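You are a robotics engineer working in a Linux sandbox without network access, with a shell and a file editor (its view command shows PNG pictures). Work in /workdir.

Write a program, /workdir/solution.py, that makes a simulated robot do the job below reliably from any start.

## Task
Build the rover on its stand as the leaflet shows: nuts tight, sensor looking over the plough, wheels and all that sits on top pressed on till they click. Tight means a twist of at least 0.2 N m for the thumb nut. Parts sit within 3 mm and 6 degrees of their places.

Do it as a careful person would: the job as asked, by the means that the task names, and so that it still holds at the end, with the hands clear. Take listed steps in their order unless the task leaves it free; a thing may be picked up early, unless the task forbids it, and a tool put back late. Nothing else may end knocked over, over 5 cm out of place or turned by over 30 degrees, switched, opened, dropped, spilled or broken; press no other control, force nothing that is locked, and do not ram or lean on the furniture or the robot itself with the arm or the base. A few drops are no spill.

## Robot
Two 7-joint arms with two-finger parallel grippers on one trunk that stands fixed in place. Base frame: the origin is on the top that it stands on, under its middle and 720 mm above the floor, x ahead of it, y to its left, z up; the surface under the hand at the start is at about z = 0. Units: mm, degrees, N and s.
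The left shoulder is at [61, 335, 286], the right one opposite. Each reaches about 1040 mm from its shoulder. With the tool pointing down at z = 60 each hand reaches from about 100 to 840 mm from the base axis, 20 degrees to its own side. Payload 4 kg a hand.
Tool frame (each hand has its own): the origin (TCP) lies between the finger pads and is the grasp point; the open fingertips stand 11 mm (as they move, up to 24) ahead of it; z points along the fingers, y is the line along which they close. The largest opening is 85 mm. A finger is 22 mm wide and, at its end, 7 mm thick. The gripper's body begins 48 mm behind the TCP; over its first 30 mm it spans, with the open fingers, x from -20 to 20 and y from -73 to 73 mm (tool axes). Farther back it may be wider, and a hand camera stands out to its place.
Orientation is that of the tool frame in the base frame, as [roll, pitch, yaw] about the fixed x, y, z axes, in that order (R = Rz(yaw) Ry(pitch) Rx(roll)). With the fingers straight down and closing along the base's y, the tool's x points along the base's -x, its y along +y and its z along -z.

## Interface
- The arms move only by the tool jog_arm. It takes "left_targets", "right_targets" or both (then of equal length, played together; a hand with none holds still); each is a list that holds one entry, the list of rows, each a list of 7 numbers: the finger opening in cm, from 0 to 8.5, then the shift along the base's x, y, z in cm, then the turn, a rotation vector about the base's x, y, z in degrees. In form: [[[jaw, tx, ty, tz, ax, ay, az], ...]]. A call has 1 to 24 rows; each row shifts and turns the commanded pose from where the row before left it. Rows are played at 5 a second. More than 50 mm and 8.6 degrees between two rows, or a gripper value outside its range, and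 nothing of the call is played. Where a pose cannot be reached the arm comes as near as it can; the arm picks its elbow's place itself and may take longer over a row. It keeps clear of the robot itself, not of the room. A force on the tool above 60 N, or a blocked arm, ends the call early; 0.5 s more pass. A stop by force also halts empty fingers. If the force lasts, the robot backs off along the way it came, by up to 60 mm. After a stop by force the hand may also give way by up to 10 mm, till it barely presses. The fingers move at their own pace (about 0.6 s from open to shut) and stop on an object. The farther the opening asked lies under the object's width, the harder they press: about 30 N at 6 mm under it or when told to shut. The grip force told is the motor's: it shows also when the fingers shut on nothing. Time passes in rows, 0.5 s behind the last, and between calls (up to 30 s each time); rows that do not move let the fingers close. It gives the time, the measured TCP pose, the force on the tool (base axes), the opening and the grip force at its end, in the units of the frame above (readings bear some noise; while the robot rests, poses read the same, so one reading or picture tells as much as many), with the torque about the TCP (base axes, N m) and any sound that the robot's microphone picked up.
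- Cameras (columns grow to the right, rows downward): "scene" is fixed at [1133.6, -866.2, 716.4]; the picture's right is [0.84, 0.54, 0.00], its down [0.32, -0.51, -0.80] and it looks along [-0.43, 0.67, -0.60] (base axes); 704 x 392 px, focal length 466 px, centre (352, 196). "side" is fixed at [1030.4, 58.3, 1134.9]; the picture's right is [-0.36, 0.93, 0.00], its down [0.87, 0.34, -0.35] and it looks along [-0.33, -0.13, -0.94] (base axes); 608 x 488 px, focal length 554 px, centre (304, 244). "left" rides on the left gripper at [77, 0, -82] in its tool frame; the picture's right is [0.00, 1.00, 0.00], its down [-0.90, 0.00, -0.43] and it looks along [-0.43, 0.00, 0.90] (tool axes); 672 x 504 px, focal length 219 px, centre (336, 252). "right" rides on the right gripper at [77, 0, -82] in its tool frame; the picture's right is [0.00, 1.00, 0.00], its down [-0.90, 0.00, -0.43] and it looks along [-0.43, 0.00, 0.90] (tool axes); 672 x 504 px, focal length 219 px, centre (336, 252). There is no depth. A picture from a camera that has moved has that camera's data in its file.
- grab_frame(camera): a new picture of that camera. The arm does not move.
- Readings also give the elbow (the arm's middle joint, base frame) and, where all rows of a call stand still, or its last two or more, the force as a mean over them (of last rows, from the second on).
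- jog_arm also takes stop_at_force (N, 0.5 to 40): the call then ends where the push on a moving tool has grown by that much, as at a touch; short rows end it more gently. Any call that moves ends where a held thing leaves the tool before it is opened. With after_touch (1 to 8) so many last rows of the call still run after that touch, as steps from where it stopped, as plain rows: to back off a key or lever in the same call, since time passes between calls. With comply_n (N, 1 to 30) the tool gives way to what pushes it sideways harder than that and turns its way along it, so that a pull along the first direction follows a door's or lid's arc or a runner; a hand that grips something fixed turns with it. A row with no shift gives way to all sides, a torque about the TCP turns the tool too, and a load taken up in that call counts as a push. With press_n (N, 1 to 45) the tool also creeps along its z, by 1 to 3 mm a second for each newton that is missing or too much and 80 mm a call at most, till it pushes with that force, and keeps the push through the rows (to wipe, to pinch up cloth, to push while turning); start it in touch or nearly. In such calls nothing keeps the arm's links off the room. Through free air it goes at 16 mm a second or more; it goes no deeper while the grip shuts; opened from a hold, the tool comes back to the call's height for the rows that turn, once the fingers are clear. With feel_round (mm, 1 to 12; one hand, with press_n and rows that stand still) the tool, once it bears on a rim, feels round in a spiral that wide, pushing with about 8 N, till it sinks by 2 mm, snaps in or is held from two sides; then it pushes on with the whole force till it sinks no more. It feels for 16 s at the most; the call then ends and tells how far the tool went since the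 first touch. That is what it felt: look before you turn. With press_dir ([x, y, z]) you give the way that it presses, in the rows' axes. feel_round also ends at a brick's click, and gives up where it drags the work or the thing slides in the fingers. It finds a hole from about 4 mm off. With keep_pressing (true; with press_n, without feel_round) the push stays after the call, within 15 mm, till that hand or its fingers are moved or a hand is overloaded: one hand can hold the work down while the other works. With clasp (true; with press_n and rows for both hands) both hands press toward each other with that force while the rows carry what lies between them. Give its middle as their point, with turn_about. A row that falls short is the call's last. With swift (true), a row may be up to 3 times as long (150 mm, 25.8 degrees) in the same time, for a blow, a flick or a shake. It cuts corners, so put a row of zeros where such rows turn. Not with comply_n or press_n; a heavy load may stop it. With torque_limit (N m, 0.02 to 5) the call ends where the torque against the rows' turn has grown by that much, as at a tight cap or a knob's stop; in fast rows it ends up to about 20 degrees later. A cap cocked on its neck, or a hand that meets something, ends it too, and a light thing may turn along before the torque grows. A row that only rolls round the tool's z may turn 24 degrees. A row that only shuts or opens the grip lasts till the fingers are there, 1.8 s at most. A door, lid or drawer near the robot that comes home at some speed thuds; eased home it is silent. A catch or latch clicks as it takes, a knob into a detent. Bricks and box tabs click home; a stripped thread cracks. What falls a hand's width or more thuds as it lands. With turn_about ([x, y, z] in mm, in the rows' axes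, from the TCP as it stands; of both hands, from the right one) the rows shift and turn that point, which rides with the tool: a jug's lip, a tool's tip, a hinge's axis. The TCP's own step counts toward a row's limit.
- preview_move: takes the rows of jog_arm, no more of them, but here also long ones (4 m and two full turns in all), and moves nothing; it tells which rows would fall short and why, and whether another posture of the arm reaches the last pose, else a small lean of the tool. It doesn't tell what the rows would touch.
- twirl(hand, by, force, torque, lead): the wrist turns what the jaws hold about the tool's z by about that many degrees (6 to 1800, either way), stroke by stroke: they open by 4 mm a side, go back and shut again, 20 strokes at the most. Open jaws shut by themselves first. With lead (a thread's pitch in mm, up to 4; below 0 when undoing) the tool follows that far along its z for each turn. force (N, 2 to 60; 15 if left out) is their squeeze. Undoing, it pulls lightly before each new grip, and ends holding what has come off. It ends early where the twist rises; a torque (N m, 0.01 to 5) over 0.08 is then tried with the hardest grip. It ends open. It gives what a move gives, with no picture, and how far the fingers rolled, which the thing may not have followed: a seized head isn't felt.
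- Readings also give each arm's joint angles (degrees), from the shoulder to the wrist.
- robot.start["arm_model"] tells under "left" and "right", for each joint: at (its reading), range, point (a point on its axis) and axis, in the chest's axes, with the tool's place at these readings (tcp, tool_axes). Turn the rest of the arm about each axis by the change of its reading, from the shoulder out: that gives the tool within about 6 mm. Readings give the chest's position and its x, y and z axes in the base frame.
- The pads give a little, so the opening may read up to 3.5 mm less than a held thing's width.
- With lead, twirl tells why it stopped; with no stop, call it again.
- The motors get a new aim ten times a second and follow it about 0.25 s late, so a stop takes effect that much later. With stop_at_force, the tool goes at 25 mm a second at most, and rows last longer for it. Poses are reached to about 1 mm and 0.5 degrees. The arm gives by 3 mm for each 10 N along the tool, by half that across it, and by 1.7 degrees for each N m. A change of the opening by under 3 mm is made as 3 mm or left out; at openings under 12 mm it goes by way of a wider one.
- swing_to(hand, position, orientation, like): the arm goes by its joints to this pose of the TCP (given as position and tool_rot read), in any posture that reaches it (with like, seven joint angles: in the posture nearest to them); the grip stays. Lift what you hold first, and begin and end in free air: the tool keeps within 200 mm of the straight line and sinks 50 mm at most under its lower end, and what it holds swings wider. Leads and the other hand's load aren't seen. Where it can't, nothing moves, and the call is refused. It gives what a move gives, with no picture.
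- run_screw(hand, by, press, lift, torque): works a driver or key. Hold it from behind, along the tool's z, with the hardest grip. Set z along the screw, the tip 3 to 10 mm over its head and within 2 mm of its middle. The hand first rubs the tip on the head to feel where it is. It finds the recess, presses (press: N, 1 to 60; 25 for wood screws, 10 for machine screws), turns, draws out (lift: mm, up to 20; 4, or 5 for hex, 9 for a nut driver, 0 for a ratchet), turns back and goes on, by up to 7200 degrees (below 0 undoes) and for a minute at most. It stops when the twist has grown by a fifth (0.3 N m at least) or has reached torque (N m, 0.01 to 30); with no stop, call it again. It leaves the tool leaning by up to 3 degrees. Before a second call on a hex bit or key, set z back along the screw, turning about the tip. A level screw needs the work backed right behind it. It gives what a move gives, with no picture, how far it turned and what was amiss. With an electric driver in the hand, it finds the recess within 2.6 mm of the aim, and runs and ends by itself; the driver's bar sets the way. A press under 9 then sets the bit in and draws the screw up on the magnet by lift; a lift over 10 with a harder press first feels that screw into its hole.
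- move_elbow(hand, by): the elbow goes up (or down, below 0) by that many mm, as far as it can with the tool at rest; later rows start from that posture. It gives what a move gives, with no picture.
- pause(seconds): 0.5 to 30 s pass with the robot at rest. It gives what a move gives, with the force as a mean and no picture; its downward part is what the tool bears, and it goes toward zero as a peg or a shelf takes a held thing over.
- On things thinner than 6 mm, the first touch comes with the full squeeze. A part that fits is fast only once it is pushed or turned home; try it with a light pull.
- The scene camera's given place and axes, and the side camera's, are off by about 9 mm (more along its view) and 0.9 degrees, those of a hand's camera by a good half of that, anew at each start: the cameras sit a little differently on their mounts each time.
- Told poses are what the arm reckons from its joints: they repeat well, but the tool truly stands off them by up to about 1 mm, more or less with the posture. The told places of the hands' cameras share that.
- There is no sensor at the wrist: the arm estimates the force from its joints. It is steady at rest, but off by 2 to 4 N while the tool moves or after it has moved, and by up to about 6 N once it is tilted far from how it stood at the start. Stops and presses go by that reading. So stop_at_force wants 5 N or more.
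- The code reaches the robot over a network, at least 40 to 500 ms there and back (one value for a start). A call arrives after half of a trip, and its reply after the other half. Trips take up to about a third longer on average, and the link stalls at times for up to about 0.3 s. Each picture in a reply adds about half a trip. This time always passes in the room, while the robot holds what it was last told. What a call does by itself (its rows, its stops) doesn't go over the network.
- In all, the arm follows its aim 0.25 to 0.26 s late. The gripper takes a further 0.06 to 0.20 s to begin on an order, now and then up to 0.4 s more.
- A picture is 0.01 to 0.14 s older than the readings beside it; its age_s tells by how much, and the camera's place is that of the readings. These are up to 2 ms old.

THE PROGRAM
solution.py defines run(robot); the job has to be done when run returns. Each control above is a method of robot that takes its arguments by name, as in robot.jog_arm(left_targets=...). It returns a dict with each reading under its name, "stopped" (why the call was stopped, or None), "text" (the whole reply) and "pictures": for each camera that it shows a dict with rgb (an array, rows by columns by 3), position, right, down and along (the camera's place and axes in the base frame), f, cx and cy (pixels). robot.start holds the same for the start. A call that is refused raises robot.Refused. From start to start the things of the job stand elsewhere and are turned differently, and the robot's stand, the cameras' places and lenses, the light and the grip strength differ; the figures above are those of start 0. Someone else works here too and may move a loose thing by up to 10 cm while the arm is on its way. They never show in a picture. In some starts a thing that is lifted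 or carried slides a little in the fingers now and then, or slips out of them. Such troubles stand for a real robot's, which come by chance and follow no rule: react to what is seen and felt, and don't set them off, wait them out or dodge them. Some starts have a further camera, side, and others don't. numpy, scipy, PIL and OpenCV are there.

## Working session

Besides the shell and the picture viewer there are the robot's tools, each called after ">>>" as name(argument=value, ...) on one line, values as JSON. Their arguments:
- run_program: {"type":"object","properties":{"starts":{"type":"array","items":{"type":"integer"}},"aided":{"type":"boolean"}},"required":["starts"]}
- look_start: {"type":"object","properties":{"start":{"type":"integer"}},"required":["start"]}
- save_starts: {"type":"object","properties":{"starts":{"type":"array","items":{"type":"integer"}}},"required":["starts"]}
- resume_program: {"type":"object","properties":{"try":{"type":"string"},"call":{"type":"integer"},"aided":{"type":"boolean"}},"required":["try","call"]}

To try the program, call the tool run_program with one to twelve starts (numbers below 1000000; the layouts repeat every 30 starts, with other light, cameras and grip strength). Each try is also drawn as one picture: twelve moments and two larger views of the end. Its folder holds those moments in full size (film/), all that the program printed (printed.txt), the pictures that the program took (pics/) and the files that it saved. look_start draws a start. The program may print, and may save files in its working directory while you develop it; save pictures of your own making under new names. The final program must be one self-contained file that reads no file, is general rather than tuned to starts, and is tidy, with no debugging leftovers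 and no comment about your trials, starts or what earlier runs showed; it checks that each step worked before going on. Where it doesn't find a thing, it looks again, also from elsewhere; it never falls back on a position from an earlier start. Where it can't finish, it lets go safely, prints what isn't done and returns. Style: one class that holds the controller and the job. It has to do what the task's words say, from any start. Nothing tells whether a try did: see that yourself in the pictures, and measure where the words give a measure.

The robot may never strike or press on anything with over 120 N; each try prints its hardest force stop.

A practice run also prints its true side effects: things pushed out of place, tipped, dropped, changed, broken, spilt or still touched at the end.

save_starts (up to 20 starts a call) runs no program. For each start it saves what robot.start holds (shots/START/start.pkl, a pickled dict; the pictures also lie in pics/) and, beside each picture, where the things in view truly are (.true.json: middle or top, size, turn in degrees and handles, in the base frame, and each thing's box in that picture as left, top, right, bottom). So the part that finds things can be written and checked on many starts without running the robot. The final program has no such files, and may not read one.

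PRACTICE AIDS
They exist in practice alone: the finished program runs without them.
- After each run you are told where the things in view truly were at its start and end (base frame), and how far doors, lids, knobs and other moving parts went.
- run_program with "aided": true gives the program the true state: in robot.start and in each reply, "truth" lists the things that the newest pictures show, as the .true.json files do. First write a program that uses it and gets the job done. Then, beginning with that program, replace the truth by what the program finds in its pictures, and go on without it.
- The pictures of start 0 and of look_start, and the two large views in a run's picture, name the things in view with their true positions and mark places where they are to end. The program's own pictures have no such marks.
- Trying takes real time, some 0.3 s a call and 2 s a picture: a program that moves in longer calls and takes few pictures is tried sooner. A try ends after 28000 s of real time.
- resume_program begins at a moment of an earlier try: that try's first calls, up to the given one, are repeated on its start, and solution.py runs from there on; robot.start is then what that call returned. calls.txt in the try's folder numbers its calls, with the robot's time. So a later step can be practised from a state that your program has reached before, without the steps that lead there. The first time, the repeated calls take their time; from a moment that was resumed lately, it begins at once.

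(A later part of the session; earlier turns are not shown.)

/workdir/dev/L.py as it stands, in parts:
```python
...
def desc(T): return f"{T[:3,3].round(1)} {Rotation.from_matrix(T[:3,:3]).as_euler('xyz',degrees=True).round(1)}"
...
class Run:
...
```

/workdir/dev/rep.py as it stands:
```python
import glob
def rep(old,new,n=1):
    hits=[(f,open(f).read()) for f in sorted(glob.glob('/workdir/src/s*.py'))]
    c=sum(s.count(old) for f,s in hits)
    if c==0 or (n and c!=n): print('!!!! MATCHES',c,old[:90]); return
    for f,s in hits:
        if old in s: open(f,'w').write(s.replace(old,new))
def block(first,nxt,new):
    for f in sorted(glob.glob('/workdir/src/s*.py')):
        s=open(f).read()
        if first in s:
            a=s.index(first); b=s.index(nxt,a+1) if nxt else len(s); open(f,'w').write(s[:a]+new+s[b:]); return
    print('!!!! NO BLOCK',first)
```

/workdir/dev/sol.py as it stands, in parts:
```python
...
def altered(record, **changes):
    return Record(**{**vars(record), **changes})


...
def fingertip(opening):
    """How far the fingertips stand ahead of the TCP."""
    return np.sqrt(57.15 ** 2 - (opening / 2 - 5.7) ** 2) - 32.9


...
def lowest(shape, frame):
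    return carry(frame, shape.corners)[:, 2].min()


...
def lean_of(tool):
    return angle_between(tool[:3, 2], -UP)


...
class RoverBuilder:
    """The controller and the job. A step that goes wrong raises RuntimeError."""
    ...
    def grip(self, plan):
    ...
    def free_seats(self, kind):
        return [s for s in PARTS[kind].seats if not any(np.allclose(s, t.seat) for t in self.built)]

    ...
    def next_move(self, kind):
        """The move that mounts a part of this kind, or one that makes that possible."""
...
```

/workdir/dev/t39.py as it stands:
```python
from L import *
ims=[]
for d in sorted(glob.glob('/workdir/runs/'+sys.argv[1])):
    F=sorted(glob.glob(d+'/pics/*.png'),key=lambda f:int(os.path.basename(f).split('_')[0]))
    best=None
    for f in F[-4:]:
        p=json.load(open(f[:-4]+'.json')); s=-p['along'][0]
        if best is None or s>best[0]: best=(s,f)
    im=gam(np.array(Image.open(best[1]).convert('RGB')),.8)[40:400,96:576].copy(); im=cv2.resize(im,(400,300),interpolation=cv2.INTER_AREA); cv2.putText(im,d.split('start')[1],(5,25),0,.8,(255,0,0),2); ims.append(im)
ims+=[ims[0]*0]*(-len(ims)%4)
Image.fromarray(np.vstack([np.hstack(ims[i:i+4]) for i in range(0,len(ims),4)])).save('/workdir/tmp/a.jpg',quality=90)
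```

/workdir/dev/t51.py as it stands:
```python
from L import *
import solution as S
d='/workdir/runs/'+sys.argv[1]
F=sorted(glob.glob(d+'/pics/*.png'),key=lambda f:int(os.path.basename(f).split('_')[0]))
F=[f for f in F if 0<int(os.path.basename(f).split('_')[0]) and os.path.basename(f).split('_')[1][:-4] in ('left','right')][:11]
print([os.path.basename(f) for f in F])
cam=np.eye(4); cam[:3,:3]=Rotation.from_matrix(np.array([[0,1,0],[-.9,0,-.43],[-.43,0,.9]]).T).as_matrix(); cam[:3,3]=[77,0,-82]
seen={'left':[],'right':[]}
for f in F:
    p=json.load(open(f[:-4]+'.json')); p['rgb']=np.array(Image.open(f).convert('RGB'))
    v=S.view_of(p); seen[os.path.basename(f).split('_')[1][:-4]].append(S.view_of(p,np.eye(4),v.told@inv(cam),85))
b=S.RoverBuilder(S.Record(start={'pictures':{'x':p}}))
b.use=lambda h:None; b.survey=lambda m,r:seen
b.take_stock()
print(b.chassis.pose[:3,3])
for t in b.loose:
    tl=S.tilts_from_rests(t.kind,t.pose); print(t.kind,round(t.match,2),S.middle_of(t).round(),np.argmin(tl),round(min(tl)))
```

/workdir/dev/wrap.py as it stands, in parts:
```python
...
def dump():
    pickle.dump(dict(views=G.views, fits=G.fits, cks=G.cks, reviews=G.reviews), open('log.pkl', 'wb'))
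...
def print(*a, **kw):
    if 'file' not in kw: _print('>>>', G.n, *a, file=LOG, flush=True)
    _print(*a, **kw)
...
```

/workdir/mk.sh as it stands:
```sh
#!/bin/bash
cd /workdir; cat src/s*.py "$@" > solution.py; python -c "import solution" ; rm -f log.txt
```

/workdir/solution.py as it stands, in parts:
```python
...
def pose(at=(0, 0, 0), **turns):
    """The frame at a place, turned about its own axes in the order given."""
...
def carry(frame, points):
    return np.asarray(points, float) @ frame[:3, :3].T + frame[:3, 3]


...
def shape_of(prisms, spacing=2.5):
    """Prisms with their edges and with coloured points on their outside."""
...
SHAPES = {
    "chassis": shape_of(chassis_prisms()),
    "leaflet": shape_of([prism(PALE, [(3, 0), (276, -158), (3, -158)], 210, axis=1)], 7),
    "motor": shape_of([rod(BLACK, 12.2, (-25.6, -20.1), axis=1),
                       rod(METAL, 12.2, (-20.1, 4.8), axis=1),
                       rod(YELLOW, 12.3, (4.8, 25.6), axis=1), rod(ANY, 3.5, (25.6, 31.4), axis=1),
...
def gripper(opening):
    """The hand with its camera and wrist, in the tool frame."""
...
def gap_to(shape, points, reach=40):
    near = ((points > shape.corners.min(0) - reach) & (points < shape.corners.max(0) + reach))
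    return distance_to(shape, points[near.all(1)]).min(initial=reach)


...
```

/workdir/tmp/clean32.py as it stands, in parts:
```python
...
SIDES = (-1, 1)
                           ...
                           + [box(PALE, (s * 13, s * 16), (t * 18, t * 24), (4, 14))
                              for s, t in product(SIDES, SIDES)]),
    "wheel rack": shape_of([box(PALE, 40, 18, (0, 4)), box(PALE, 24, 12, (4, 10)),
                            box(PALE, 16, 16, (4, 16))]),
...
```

```bash
cd /workdir/dev && sed -i 's/\[:11\]/[:int(sys.argv[2])]/' t51.py && cat >> t51.py <<'EOF'
for t in b.fixtures: print(t.kind, desc(t.pose))
for t in b.loose:
    if t.kind=='motor': print(desc(t.pose))
pickle.dump({k:v for k,v in vars(b).items() if k not in('use','survey','robot','state')},open('/workdir/tmp/b96.pkl','wb'))
EOF
timeout 550 python t51.py 033_start96 12
```

```text
['004_left.png', '007_left.png', '009_left.png', '012_left.png', '014_left.png', '017_left.png', '021_right.png', '024_right.png', '026_right.png', '029_right.png', '031_right.png', '034_right.png']
[ 591.42 -249.1     0.  ]
battery 0.69 [ 447. -680.   13.] 0 0
deck 0.62 [ 510. -552.    7.] 0 0
controller 0.66 [ 490. -120.   13.] 0 0
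clamp 0.63 [722. 171.   9.] 0 0
clamp 0.53 [ 473. -415.   10.] 0 0
wheel 0.59 [ 599. -106.   33.] 0 0
wheel 0.59 [ 691. -123.   33.] 0 0
wheel 0.58 [ 747. -350.   33.] 0 0
wheel 0.55 [ 654. -351.   32.] 0 0
mast 0.71 [578.  72.  65.] 0 94
sensor 0.48 [546. 172.  18.] 0 55
motor 0.55 [806.   9.  17.] 0 0
motor 0.53 [747.   4.  16.] 0 0
motor 0.51 [ 741. -564.   17.] 0 0
motor 0.49 [ 685. -543.   16.] 0 0
nut 0.75 [623. 205.   7.] 0 0
nut 0.72 [ 381. -512.    7.] 0 0
plough 0.71 [446.  40.  21.] 0 34
leaflet [ 372.6 -249.9    0. ] [-0.  -0.  -0.2]
plough rack [453.3  37.8   0. ] [ 0.  0. -8.]
wheel rack [ 598.6 -106.8    0. ] [  0.    0.  -10.5]
wheel rack [ 691.1 -123.1    0. ] [  0.    0.  -10.2]
wheel rack [ 747.5 -349.7    0. ] [  0.    0.  179.8]
wheel rack [ 653.8 -350.5    0. ] [  0.    0.  179.8]
mast rack [574.9  53.3  -0. ] [  0.    0.  -10.6]
motor rack [807.3  -1.2   0. ] [0.  0.  4.7]
motor rack [747.4  -6.    0. ] [0.  0.  4.4]
motor rack [ 744.7 -554.9    0. ] [  0.    0.  159.1]
motor rack [ 688.6 -533.6    0. ] [  0.    0.  159.8]
[807.3  -1.2  16.5] [0.  0.  4.7]
[747.4  -6.   16.5] [ 0.  -0.   4.4]
[ 744.7 -554.9   17. ] [  0.    0.  159.1]
[ 688.6 -533.6   16.4] [  0.    0.  159.8]
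```

```bash
cd /workdir && python - <<'EOF'
import solution as S, numpy as np
tool=S.pose((742.7,-5.2,31.8),z=91.4,y=11.4,x=164.7)
for sp in (2.5,1.9,1.5):
    sh=S.shape_of(S.SHAPES['motor rack'].prisms,sp)
    print(sp,len(sh.cloud),S.gap_to(S.gripper(25),S.carry(np.linalg.inv(tool)@S.pose((747.4,-6,0),z=4.4),sh.cloud)))
EOF
grep -h -E "^@.* motor: motor" runs/0{22,23,26,28,31}_*/log.txt | awk '{for(i=1;i<=NF;i++) if($i=="lean") print $(i+1)}' | sort | uniq -c | sort -rn
```

```text
2.5 188 2.055877459110391
1.9 543 -1.020509462745025
1.5 866 -1.0319847754515763
     85 0/0
     27 15/0
     20 19/12
      7 30/0
      4 12/12
      3 32/12
      2 28/24
```

```bash
cd /workdir/dev && cat > t52.py <<'EOF'
from L import *
import copy, multiprocessing as mp
def one(d):
    r=Run(os.path.basename(d)); out=os.path.basename(d)[4:]
    for sp in (2.5,1.9):
        SHAPES['motor rack']=shape_of(SHAPES['motor rack'].prisms,sp)
        b=RoverBuilder(Record(start=None)); vars(b).update(copy.deepcopy(r.cks[0][1])); out+=' ||'
        for _ in range(7):
            if not b.free_seats('motor'): break
            try: p=b.next_move('motor')
            except RuntimeError as e: out+=' FAIL'; break
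            tool=p.thing.pose@p.grip.aim
            tip=carry(p.grip.frame,[0,0,fingertip(25)])
            out+=f" {p.hand[0]}{lean_of(tool):.0f}/{lean_of(p.goal@p.grip.aim):.0f}z{lowest(gripper(25),tool):.1f}b{norm(tip[[0,2]]):.0f}c{p.cost:.0f}{'' if p.seat is not None else 'T'}"
            if p.seat is None: p.thing.pose=p.goal
            else:
                b.loose=[t for t in b.loose if t is not p.thing]; b.built.append(altered(p.thing,pose=p.goal,seat=p.seat))
    return out
if __name__=='__main__':
    D={}
    for d in sorted(glob.glob('/workdir/runs/0[23]*')):
        if os.path.basename(d)[:3] in ('021','022','023','026','028','031') and os.path.exists(d+'/log.pkl'): D[int(d.split('start')[1])%30]=d
    with mp.Pool(2) as P:
        for o in P.imap(one,[D[k] for k in sorted(D)]): print(o,flush=True)
EOF
timeout 570 python t52.py
```

```text
start90 || r0/0z7.4b9c2 r0/0z7.4b9c3 l0/0z7.6b9c4 r19/12z2.8b7c17 || r0/0z7.4b9c3 r0/0z7.4b9c3 l0/0z7.6b9c4 r19/12z6.7b3c20
start61 || l0/0z7.4b9c4 r15/0z6.9b5c7 r15/0z6.8b5c12 r19/12z2.8b7c13 || l0/0z7.4b9c4 r15/0z6.9b5c10 r15/0z6.8b5c15 r19/12z6.7b3c16
start62 || r0/0z7.2b9c2 r0/0z7.4b9c3 l0/0z7.7b9c4 r19/12z2.8b7c16 || r0/0z7.4b9c3 r0/0z7.2b9c4 l0/0z7.7b9c4 r19/12z6.6b3c19
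start63 || l0/0z7.5b9c3 r15/0z3.4b9c7 r15/0z6.3b5c7 r15/0z6.4b5c10 || l0/0z7.5b9c4 r15/0z7.2b5c10 r15/0z6.3b5c11 r15/0z6.4b5c14
start64 || l0/0z7.7b9c3 l0/0z7.8b9c3 r15/0z7.1b5c8 l32/12z2.9b3c23 || l0/0z7.8b9c3 l0/0z7.7b9c3 r15/0z7.1b5c11 r15/0z7.1b5c14T l0/0z3.2b9c3
start65 || r0/0z8.2b9c2 r0/0z7.9b9c3 l0/0z7.5b9c4 r28/24z6.6b1c23 || r0/0z8.2b9c3 r0/0z7.9b9c3 l0/0z7.5b9c5 r28/24z6.6b1c24
start66 || r0/0z7.6b9c5 r15/0z6.7b5c8 l19/12z3.1b7c9 r30/0z2.4b5c22 || r0/0z7.6b9c6 l19/12z6.9b3c11 r15/0z6.7b5c11 l19/12z6.7b3c18T r0/0z3.2b9c4
start67 || l0/0z7.3b9c3 r0/0z7.5b9c3 r0/0z7.3b9c5 l12/12z7.0b7c10 || r0/0z7.5b9c3 l0/0z7.3b9c3 r0/0z7.3b9c6 l12/12z7.0b7c11
start68 || r0/0z7.7b9c3 r0/0z7.5b9c3 l0/0z7.9b9c3 r0/0z7.8b9c6 || r0/0z7.7b9c3 l0/0z7.9b9c3 r0/0z7.5b9c4 r0/0z7.8b9c6
start69 || l0/0z7.8b9c4 r15/0z6.8b5c7 r19/12z3.0b7c13 r15/0z2.9b5c15 || l0/0z7.8b9c4 r15/0z6.8b5c10 r19/12z6.9b3c16 r24/6z-1.6b14c25T r0/0z3.2b9c3
start40 || r0/0z7.5b9c3 r0/0z7.6b9c3 l0/0z7.7b9c4 r30/0z2.7b5c18 || r0/0z7.6b9c3 r0/0z7.5b9c3 l0/0z7.7b9c4 r19/12z6.9b3c24
start71 || r0/0z7.0b9c2 r0/0z6.8b9c2 l0/0z7.7b9c4 r32/12z2.7b3c22 || r0/0z7.0b9c4 r0/0z6.8b9c4 l0/0z7.7b9c4 l19/12z6.9b3c14T r0/0z3.2b9c4
start72 || r0/0z7.2b9c3 r0/0z7.2b9c3 l15/0z3.6b9c7 l19/12z3.7b7c11T r0/0z3.2b9c5 || r0/0z7.2b9c4 r0/0z7.2b9c4 l12/12z8.4b7c8 l19/19z7.6b3c15T r0/0z3.2b9c5
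start73 || r0/0z7.4b9c3 r0/0z7.1b9c4 l12/12z7.1b7c6 r30/0z1.7b5c21 || r0/0z7.4b9c3 r0/0z7.1b9c5 l12/12z7.1b7c7 l19/19z6.0b3c15T r0/0z3.2b9c4
start44 || l0/0z7.7b9c3 r0/0z7.8b9c4 l15/0z3.2b9c6 l19/12z3.1b7c11 || l0/0z7.7b9c4 r0/0z7.8b9c4 l15/0z7.1b5c9 l12/12z7.8b7c9
start75 || l0/0z8.2b9c4 r15/0z5.8b5c7 r19/12z3.3b7c13 r30/0z3.1b5c17 || l0/0z8.2b9c4 r15/0z5.8b5c12 r19/12z7.1b3c17 r19/12z7.3b3c20
start46 || r0/0z7.7b9c2 l0/0z7.6b9c2 r0/0z7.3b9c4 r15/0z2.7b9c7 || r0/0z7.7b9c3 l0/0z7.6b9c3 r0/0z7.3b9c5 r15/0z6.6b5c11
start47 || r0/0z6.8b9c3 r0/0z7.7b9c3 l0/0z7.7b9c4 r19/12z3.1b7c15 || r0/0z7.7b9c4 r0/0z6.8b9c4 l0/0z7.7b9c4 r19/12z6.9b3c18
start48 || r0/0z7.2b9c3 l0/0z7.4b9c4 r15/0z2.7b9c7 r15/0z6.0b5c7 || r0/0z7.2b9c4 l0/0z7.4b9c4 r15/0z6.5b5c11 r15/0z6.0b5c11
start49 || l0/0z7.6b9c2 r0/0z7.7b9c2 r0/0z7.9b9c3 r15/0z2.5b9c7 || r0/0z7.9b9c3 r0/0z7.7b9c3 l0/0z7.6b9c3 r15/0z6.4b5c11
start80 || r0/0z8.1b9c2 r0/0z7.2b9c3 r0/0z8.0b9c3 r15/0z6.5b5c7 || r0/0z8.1b9c3 r0/0z8.0b9c3 r0/0z7.2b9c4 r15/0z6.5b5c11
start81 || r0/0z7.7b9c3 r0/0z7.6b9c3 l0/0z7.3b9c3 l19/12z3.3b7c12 || r0/0z7.7b9c3 r0/0z7.6b9c3 l0/0z7.3b9c4 l19/12z7.2b3c15
start82 || r0/0z7.4b9c4 l0/0z7.8b9c4 r15/0z6.5b5c7 r19/12z2.8b7c21 || l0/0z7.8b9c4 r0/0z7.4b9c5 r15/0z6.5b5c11 r19/12z6.7b3c24
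start83 || l0/0z7.4b9c4 r0/0z8.2b9c6 r15/0z6.6b5c7 r30/0z2.2b5c19 || l0/0z7.4b9c4 r0/0z8.2b9c6 r15/0z6.6b5c10 l12/12z7.3b7c7T r0/0z3.2b9c3
start84 || l0/0z8.0b9c3 r0/0z7.4b9c3 l0/0z7.7b9c4 l15/0z6.5b5c8 || l0/0z8.0b9c3 r0/0z7.4b9c4 l0/0z7.7b9c5 l15/0z6.5b5c11
start85 || l0/0z7.4b9c3 r0/0z7.4b9c3 r0/0z7.6b9c3 r0/0z7.5b9c6 || l0/0z7.6b9c3 r0/0z7.4b9c3 r0/0z7.5b9c7 r15/0z6.5b5c11
start56 || l0/0z7.2b9c4 r15/0z6.6b5c7 r19/12z2.8b7c11 r19/12z2.3b7c12 || l0/0z7.2b9c5 r12/12z7.4b7c10 r19/12z6.7b3c15 r19/12z6.2b3c16
start57 || r0/0z7.6b9c3 l0/0z7.6b9c4 r15/0z6.8b5c7 r15/0z3.2b9c11 || r0/0z7.6b9c3 l0/0z7.6b9c4 r15/0z6.8b5c10 r15/0z7.1b5c13
start58 || r0/0z7.4b9c3 r0/0z7.4b9c3 l0/0z7.3b9c4 r28/24z6.5b1c24 || r0/0z7.4b9c4 r0/0z7.4b9c4 l0/0z7.3b9c5 r28/24z6.5b1c25
start59 || r0/0z8.0b9c2 r0/0z7.5b9c2 l0/0z7.3b9c4 r30/0z2.3b5c19 || r0/0z8.0b9c3 r0/0z7.5b9c3 l0/0z7.3b9c4 l12/12z7.4b7c16T r15/0z2.4b5c10
```

```bash
cd /workdir && cp -r src tmp/src_run33 && cd dev && python - <<'EOF'
from rep import *
rep('''                              for s, t in product(SIDES, SIDES)]),
    "wheel rack"''','''                              for s, t in product(SIDES, SIDES)], 1.9),
    "wheel rack"''')
EOF
cd .. && ./mk.sh && python dev/lint.py && diff solution.py tmp/clean32.py; cp solution.py tmp/clean41.py
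```

```text
2000 lines
263c263
<                               for s, t in product(SIDES, SIDES)], 1.9),
---
>                               for s, t in product(SIDES, SIDES)]),
```

>>> run_program(starts=[101,103,113,119,124,126,129])

```text
start 101: the program ran to its end; ended at 2016 s after 823 calls; force stops 0; side effects: none; picture: runs/041_start101/film.png
truly, at the start (base frame, mm): drive motor middle [646.0, -419.0, 16.0], turned -114.0 degrees; drive motor middle [591.0, -394.0, 16.0], turned -114.0 degrees; motor clamp middle [720.0, -231.0, 9.0], turned -179.0 degrees; drive motor middle [764.0, 148.0, 16.0], turned -89.0 degrees; drive motor middle [704.0, 146.0, 16.0], turned -89.0 degrees; motor clamp middle [836.0, -110.0, 9.0], turned 135.0 degrees; rover battery middle [846.0, -339.0, 13.0], turned -144.0 degrees; thumb nut middle [583.0, -482.0, 8.0], turned 152.0 degrees; thumb nut middle [882.0, 78.0, 8.0], turned -78.0 degrees; rover wheel middle [744.0, -301.0, 33.0], turned 97.0 degrees; rover wheel middle [703.0, 49.0, 33.0], turned 112.0 degrees; rover wheel middle [651.0, -313.0, 33.0], turned 97.0 degrees; rover wheel middle [616.0, 13.0, 33.0], turned 112.0 degrees; deck middle [756.0, -550.0, 8.0], turned 108.0 degrees; controller middle [749.0, 276.0, 12.0], turned -48.0 degrees; plough middle [516.0, 286.0, 14.0], turned 76.0 degrees
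truly, at the end (base frame, mm): drive motor middle [703.0, -191.0, 42.0], turned -97.0 degrees; drive motor middle [579.0, -192.0, 42.0], turned 92.0 degrees; motor clamp middle [703.0, -150.0, 54.0], turned -90.0 degrees; drive motor middle [703.0, -109.0, 42.0], turned -180.0 degrees; drive motor middle [579.0, -109.0, 42.0], turned -72.0 degrees; motor clamp middle [579.0, -150.0, 54.0], turned -89.0 degrees; rover battery middle [640.0, -150.0, 43.0], turned -90.0 degrees; thumb nut middle [579.0, -150.0, 70.0], turned 136.0 degrees; thumb nut middle [703.0, -150.0, 70.0], turned -174.0 degrees; rover wheel middle [579.0, -224.0, 42.0], turned 175.0 degrees; rover wheel middle [703.0, -76.0, 42.0], turned 180.0 degrees; rover wheel middle [702.0, -224.0, 42.0], turned -180.0 degrees; rover wheel middle [579.0, -76.0, 42.0], turned -2.0 degrees; deck middle [641.0, -150.0, 74.0], turned 90.0 degrees; controller middle [641.0, -150.0, 84.0], turned -90.0 degrees; plough middle [751.0, -150.0, 37.0], turned 90.0 degrees
Trying again: the right hand felt something in its way.
Trying again: the controller sits badly in the fingers.
The rover is built.

start 103: the program ran to its end; ended at 1698 s after 767 calls; force stops 0; side effects: none; picture: runs/041_start103/film.png
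truly, at the start (base frame, mm): drive motor middle [742.0, -424.0, 16.0], turned -81.0 degrees; drive motor middle [683.0, -433.0, 16.0], turned -81.0 degrees; motor clamp middle [612.0, -429.0, 9.0], turned -82.0 degrees; drive motor middle [779.0, 102.0, 16.0], turned -82.0 degrees; drive motor middle [720.0, 93.0, 16.0], turned -82.0 degrees; motor clamp middle [783.0, 275.0, 9.0], turned -59.0 degrees; rover battery middle [824.0, -334.0, 13.0], turned -71.0 degrees; thumb nut middle [662.0, -591.0, 8.0], turned 41.0 degrees; thumb nut middle [595.0, 260.0, 8.0], turned 95.0 degrees; rover wheel middle [705.0, -318.0, 33.0], turned 67.0 degrees; rover wheel middle [733.0, 15.0, 33.0], turned 90.0 degrees; rover wheel middle [619.0, -282.0, 33.0], turned 67.0 degrees; rover wheel middle [639.0, 15.0, 33.0], turned 90.0 degrees; deck middle [508.0, -505.0, 8.0], turned -60.0 degrees; controller middle [759.0, -57.0, 12.0], turned -97.0 degrees; plough middle [536.0, 45.0, 17.0], turned 65.0 degrees
truly, at the end (base frame, mm): drive motor middle [580.0, -192.0, 42.0], turned 159.0 degrees; drive motor middle [703.0, -192.0, 42.0], turned 72.0 degrees; motor clamp middle [580.0, -150.0, 54.0], turned -90.0 degrees; drive motor middle [703.0, -108.0, 42.0], turned 180.0 degrees; drive motor middle [580.0, -109.0, 42.0], turned 18.0 degrees; motor clamp middle [703.0, -150.0, 54.0], turned -90.0 degrees; rover battery middle [642.0, -150.0, 43.0], turned -90.0 degrees; thumb nut middle [704.0, -150.0, 70.0], turned 43.0 degrees; thumb nut middle [580.0, -150.0, 70.0], turned 6.0 degrees; rover wheel middle [703.0, -224.0, 42.0], turned 180.0 degrees; rover wheel middle [580.0, -76.0, 42.0], turned 180.0 degrees; rover wheel middle [579.0, -224.0, 42.0], turned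 180.0 degrees; rover wheel middle [704.0, -76.0, 42.0], turned -1.0 degrees; deck middle [642.0, -150.0, 74.0], turned -90.0 degrees; controller middle [642.0, -150.0, 84.0], turned -90.0 degrees; plough middle [752.0, -150.0, 37.0], turned 90.0 degrees
Trying again: the left hand felt something in its way.
Trying again: the nut slipped out of the fingers.
The rover is built.

start 113: the program ran to its end; ended at 1499 s after 688 calls; force stops 0; side effects: none; picture: runs/041_start113/film.png
truly, at the start (base frame, mm): drive motor middle [798.0, -441.0, 16.0], turned -122.0 degrees; drive motor middle [747.0, -409.0, 16.0], turned -122.0 degrees; motor clamp middle [480.0, -191.0, 9.0], turned -98.0 degrees; drive motor middle [741.0, 143.0, 16.0], turned -73.0 degrees; drive motor middle [683.0, 126.0, 16.0], turned -73.0 degrees; motor clamp middle [599.0, 110.0, 9.0], turned 92.0 degrees; rover battery middle [620.0, -469.0, 13.0], turned 90.0 degrees; thumb nut middle [580.0, 7.0, 8.0], turned -50.0 degrees; thumb nut middle [514.0, 18.0, 8.0], turned -124.0 degrees; rover wheel middle [664.0, -367.0, 33.0], turned 89.0 degrees; rover wheel middle [796.0, -39.0, 33.0], turned 70.0 degrees; rover wheel middle [570.0, -366.0, 33.0], turned 89.0 degrees; rover wheel middle [708.0, -6.0, 33.0], turned 70.0 degrees; deck middle [444.0, -475.0, 8.0], turned 146.0 degrees; controller middle [838.0, 122.0, 12.0], turned 63.0 degrees; plough middle [385.0, 205.0, 17.0], turned -152.0 degrees
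truly, at the end (base frame, mm): drive motor middle [579.0, -191.0, 42.0], turned 0.0 degrees; drive motor middle [703.0, -192.0, 42.0], turned -108.0 degrees; motor clamp middle [579.0, -150.0, 54.0], turned -91.0 degrees; drive motor middle [703.0, -110.0, 42.0], turned 81.0 degrees; drive motor middle [580.0, -108.0, 42.0], turned 39.0 degrees; motor clamp middle [704.0, -151.0, 54.0], turned 90.0 degrees; rover battery middle [642.0, -151.0, 43.0], turned 89.0 degrees; thumb nut middle [579.0, -150.0, 70.0], turned -80.0 degrees; thumb nut middle [703.0, -151.0, 70.0], turned -155.0 degrees; rover wheel middle [702.0, -225.0, 42.0], turned 180.0 degrees; rover wheel middle [703.0, -77.0, 42.0], turned -180.0 degrees; rover wheel middle [579.0, -223.0, 42.0], turned -1.0 degrees; rover wheel middle [580.0, -75.0, 42.0], turned 179.0 degrees; deck middle [641.0, -150.0, 74.0], turned -91.0 degrees; controller middle [641.0, -150.0, 84.0], turned 89.0 degrees; plough middle [751.0, -152.0, 37.0], turned 89.0 degrees
The rover is built.

start 119: the program ran to its end; ended at 1534 s after 720 calls; force stops 0; side effects: none; picture: runs/041_start119/film.png
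truly, at the start (base frame, mm): drive motor middle [682.0, -401.0, 16.0], turned -91.0 degrees; drive motor middle [622.0, -401.0, 16.0], turned -91.0 degrees; motor clamp middle [636.0, -550.0, 9.0], turned 169.0 degrees; drive motor middle [752.0, 135.0, 16.0], turned -81.0 degrees; drive motor middle [693.0, 126.0, 16.0], turned -81.0 degrees; motor clamp middle [857.0, 82.0, 9.0], turned -32.0 degrees; rover battery middle [779.0, -409.0, 13.0], turned -110.0 degrees; thumb nut middle [515.0, -259.0, 8.0], turned -101.0 degrees; thumb nut middle [518.0, -319.0, 8.0], turned 79.0 degrees; rover wheel middle [843.0, -247.0, 33.0], turned 91.0 degrees; rover wheel middle [625.0, -11.0, 33.0], turned 92.0 degrees; rover wheel middle [749.0, -248.0, 33.0], turned 91.0 degrees; rover wheel middle [531.0, -14.0, 33.0], turned 92.0 degrees; deck middle [430.0, -415.0, 8.0], turned 176.0 degrees; controller middle [750.0, 24.0, 12.0], turned -22.0 degrees; plough middle [471.0, 222.0, 17.0], turned -146.0 degrees
truly, at the end (base frame, mm): drive motor middle [704.0, -192.0, 42.0], turned 9.0 degrees; drive motor middle [580.0, -191.0, 42.0], turned 97.0 degrees; motor clamp middle [580.0, -150.0, 54.0], turned -91.0 degrees; drive motor middle [704.0, -109.0, 42.0], turned 0.0 degrees; drive motor middle [580.0, -109.0, 42.0], turned -65.0 degrees; motor clamp middle [703.0, -151.0, 54.0], turned -90.0 degrees; rover battery middle [642.0, -151.0, 43.0], turned -90.0 degrees; thumb nut middle [580.0, -150.0, 70.0], turned -103.0 degrees; thumb nut middle [704.0, -150.0, 70.0], turned 66.0 degrees; rover wheel middle [704.0, -76.0, 42.0], turned 180.0 degrees; rover wheel middle [580.0, -76.0, 42.0], turned -1.0 degrees; rover wheel middle [703.0, -225.0, 42.0],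 turned 0.0 degrees; rover wheel middle [580.0, -224.0, 42.0], turned -177.0 degrees; deck middle [642.0, -150.0, 74.0], turned -90.0 degrees; controller middle [642.0, -150.0, 84.0], turned -90.0 degrees; plough middle [752.0, -151.0, 37.0], turned 90.0 degrees
The rover is built.

start 124: the program ran to its end; ended at 1583 s after 739 calls; force stops 0; side effects: none; picture: runs/041_start124/film.png
truly, at the start (base frame, mm): drive motor middle [796.0, -62.0, 16.0], turned -74.0 degrees; drive motor middle [738.0, -78.0, 16.0], turned -74.0 degrees; motor clamp middle [579.0, -84.0, 9.0], turned 84.0 degrees; drive motor middle [671.0, 483.0, 16.0], turned -81.0 degrees; drive motor middle [612.0, 473.0, 16.0], turned -81.0 degrees; motor clamp middle [422.0, 150.0, 9.0], turned 95.0 degrees; rover battery middle [553.0, -235.0, 13.0], turned 167.0 degrees; thumb nut middle [643.0, -83.0, 8.0], turned 30.0 degrees; thumb nut middle [486.0, 124.0, 8.0], turned 142.0 degrees; rover wheel middle [669.0, 39.0, 33.0], turned 84.0 degrees; rover wheel middle [679.0, 336.0, 33.0], turned 90.0 degrees; rover wheel middle [576.0, 48.0, 33.0], turned 84.0 degrees; rover wheel middle [585.0, 336.0, 33.0], turned 90.0 degrees; deck middle [450.0, 7.0, 8.0], turned -75.0 degrees; controller middle [802.0, 455.0, 12.0], turned 176.0 degrees; plough middle [559.0, 637.0, 20.0], turned 67.0 degrees
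truly, at the end (base frame, mm): drive motor middle [653.0, 157.0, 42.0], turned -1.0 degrees; drive motor middle [529.0, 159.0, 42.0], turned -1.0 degrees; motor clamp middle [653.0, 198.0, 54.0], turned 89.0 degrees; drive motor middle [654.0, 240.0, 42.0], turned 35.0 degrees; drive motor middle [530.0, 242.0, 42.0], turned 45.0 degrees; motor clamp middle [530.0, 200.0, 54.0], turned 89.0 degrees; rover battery middle [592.0, 199.0, 43.0], turned -91.0 degrees; thumb nut middle [653.0, 199.0, 70.0], turned 62.0 degrees; thumb nut middle [529.0, 201.0, 70.0], turned 117.0 degrees; rover wheel middle [529.0, 126.0, 42.0], turned -1.0 degrees; rover wheel middle [655.0, 273.0, 42.0], turned -3.0 degrees; rover wheel middle [652.0, 125.0, 42.0], turned -1.0 degrees; rover wheel middle [531.0, 275.0, 42.0], turned -2.0 degrees; deck middle [591.0, 200.0, 74.0], turned -91.0 degrees; controller middle [591.0, 200.0, 84.0], turned -91.0 degrees; plough middle [701.0, 198.0, 37.0], turned 89.0 degrees
Trying again: the sensor slipped out of the fingers.
The rover is built.

start 126: the program ran to its end; ended at 1520 s after 692 calls; force stops 0; side effects: none; picture: runs/041_start126/film.png
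truly, at the start (base frame, mm): drive motor middle [741.0, -565.0, 16.0], turned -111.0 degrees; drive motor middle [685.0, -544.0, 16.0], turned -111.0 degrees; motor clamp middle [473.0, -416.0, 9.0], turned 178.0 degrees; drive motor middle [806.0, 8.0, 16.0], turned -86.0 degrees; drive motor middle [746.0, 4.0, 16.0], turned -86.0 degrees; motor clamp middle [721.0, 171.0, 9.0], turned -169.0 degrees; rover battery middle [448.0, -680.0, 13.0], turned 112.0 degrees; thumb nut middle [382.0, -514.0, 8.0], turned -159.0 degrees; thumb nut middle [623.0, 204.0, 8.0], turned -96.0 degrees; rover wheel middle [747.0, -351.0, 33.0], turned 90.0 degrees; rover wheel middle [691.0, -124.0, 33.0], turned 80.0 degrees; rover wheel middle [653.0, -351.0, 33.0], turned 90.0 degrees; rover wheel middle [598.0, -107.0, 33.0], turned 80.0 degrees; deck middle [511.0, -553.0, 8.0], turned 24.0 degrees; controller middle [490.0, -121.0, 12.0], turned 94.0 degrees; plough middle [445.0, 40.0, 21.0], turned 82.0 degrees
truly, at the end (base frame, mm): drive motor middle [530.0, -291.0, 42.0], turned 0.0 degrees; drive motor middle [653.0, -292.0, 42.0], turned 51.0 degrees; motor clamp middle [530.0, -249.0, 54.0], turned -90.0 degrees; drive motor middle [654.0, -208.0, 42.0], turned 180.0 degrees; drive motor middle [529.0, -207.0, 42.0], turned 180.0 degrees; motor clamp middle [653.0, -250.0, 54.0], turned 89.0 degrees; rover battery middle [592.0, -250.0, 43.0], turned 90.0 degrees; thumb nut middle [529.0, -249.0, 70.0], turned -126.0 degrees; thumb nut middle [653.0, -250.0, 70.0], turned 122.0 degrees; rover wheel middle [529.0, -324.0, 42.0], turned 0.0 degrees; rover wheel middle [529.0, -175.0, 42.0], turned -1.0 degrees; rover wheel middle [653.0, -324.0, 42.0],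 turned -1.0 degrees; rover wheel middle [654.0, -176.0, 42.0], turned 180.0 degrees; deck middle [591.0, -250.0, 74.0], turned 90.0 degrees; controller middle [591.0, -250.0, 84.0], turned 90.0 degrees; plough middle [701.0, -250.0, 37.0], turned 90.0 degrees
The rover is built.

start 129: the program ran to its end; ended at 1797 s after 728 calls; force stops 0; side effects: none; picture: runs/041_start129/film.png
truly, at the start (base frame, mm): drive motor middle [816.0, -379.0, 16.0], turned -101.0 degrees; drive motor middle [757.0, -368.0, 16.0], turned -101.0 degrees; motor clamp middle [437.0, -258.0, 9.0], turned 84.0 degrees; drive motor middle [733.0, 42.0, 16.0], turned -90.0 degrees; drive motor middle [673.0, 42.0, 16.0], turned -90.0 degrees; motor clamp middle [794.0, 175.0, 9.0], turned 72.0 degrees; rover battery middle [609.0, -610.0, 13.0], turned 163.0 degrees; thumb nut middle [327.0, -525.0, 8.0], turned -79.0 degrees; thumb nut middle [457.0, -96.0, 8.0], turned -144.0 degrees; rover wheel middle [675.0, -424.0, 33.0], turned 70.0 degrees; rover wheel middle [722.0, -39.0, 33.0], turned 95.0 degrees; rover wheel middle [587.0, -392.0, 33.0], turned 70.0 degrees; rover wheel middle [629.0, -47.0, 33.0], turned 95.0 degrees; deck middle [458.0, -394.0, 8.0], turned 168.0 degrees; controller middle [815.0, 51.0, 12.0], turned -86.0 degrees; plough middle [495.0, 33.0, 14.0], turned -94.0 degrees
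truly, at the end (base frame, mm): drive motor middle [653.0, -243.0, 42.0], turned -1.0 degrees; drive motor middle [529.0, -241.0, 42.0], turned -1.0 degrees; motor clamp middle [529.0, -200.0, 54.0], turned 89.0 degrees; drive motor middle [654.0, -160.0, 42.0], turned 179.0 degrees; drive motor middle [530.0, -158.0, 42.0], turned 46.0 degrees; motor clamp middle [653.0, -201.0, 54.0], turned -90.0 degrees; rover battery middle [591.0, -200.0, 43.0], turned -91.0 degrees; thumb nut middle [653.0, -201.0, 70.0], turned -76.0 degrees; thumb nut middle [529.0, -200.0, 70.0], turned 156.0 degrees; rover wheel middle [529.0, -274.0, 42.0], turned 180.0 degrees; rover wheel middle [655.0, -127.0, 42.0], turned 179.0 degrees; rover wheel middle [653.0, -275.0, 42.0], turned -1.0 degrees; rover wheel middle [530.0, -125.0, 42.0], turned -1.0 degrees; deck middle [591.0, -200.0, 74.0], turned -90.0 degrees; controller middle [591.0, -200.0, 84.0], turned -91.0 degrees; plough middle [701.0, -201.0, 37.0], turned 89.0 degrees
Trying again: the motor isn't where it was.
Trying again: the sensor didn't slide along.
The rover is built.
```

```bash
cd /workdir && cmp solution.py tmp/clean41.py && echo same; cd dev && python t39.py '041*'
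```

```text
same
```

View /workdir/tmp/a.jpg

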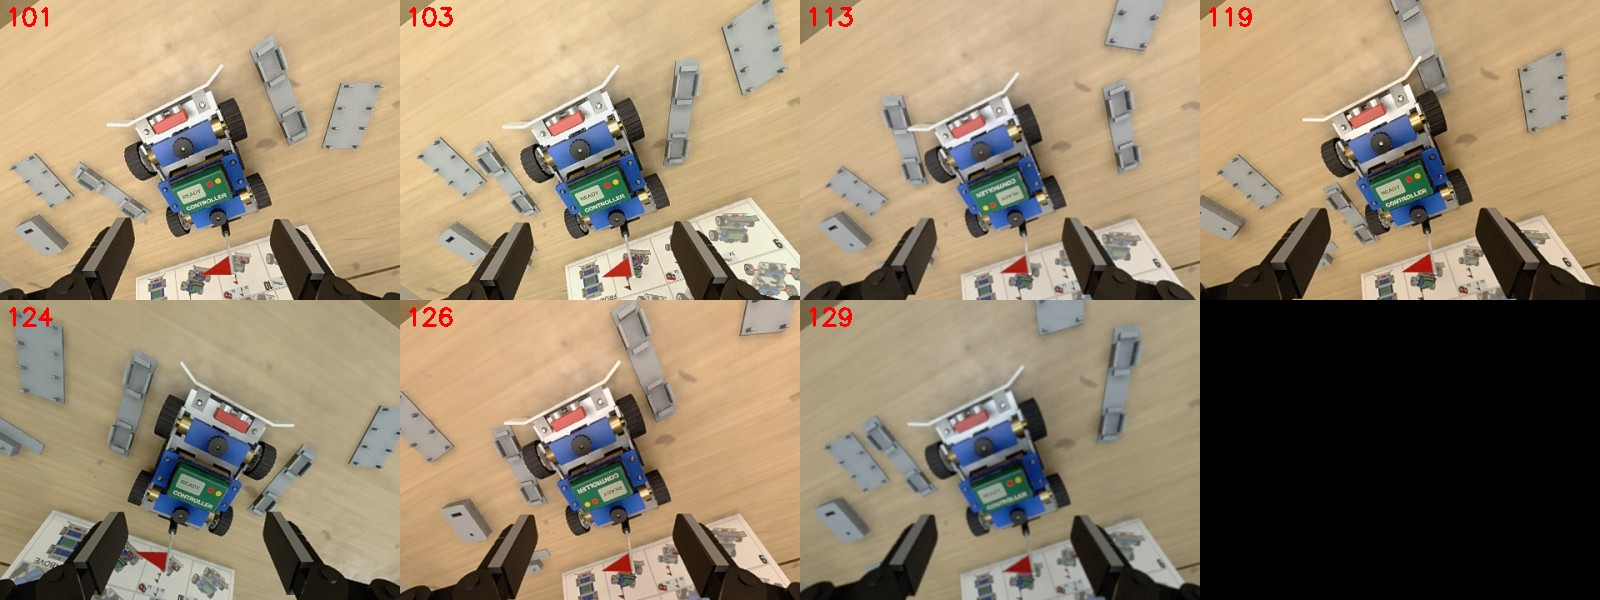

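```bash
cd /workdir && ls; ls tmp | head -80; grep -n -i "controller" solution.py | head -40
```

```text
dev
mk.sh
mont.py
pics
runs
shots
solution.py
src
start0
tab.py
tmp
a.jpg
b.jpg
b96.pkl
clean29.py
clean32.py
clean41.py
ed14.py
ed15.py
leaflet.jpg
m0.jpg
m1.jpg
m2.jpg
m3.jpg
m4.jpg
nut.txt
pdrop.txt
probe.py
resume.txt
src_run15
src_run18
src_run20
src_run22
src_run28
src_run33
stock.pkl
253:    "controller": shape_of([box(GREEN, 22.8, 35.7, (0, 24.3)),
340:    "controller": part([pose((0, 0, 72.3))], 8,
1200:EASIEST_FIRST = ("battery", "deck", "controller", "clamp", "wheel", "mast", "sensor", "motor",
1207:    """The controller and the job. A step that goes wrong raises RuntimeError."""
```

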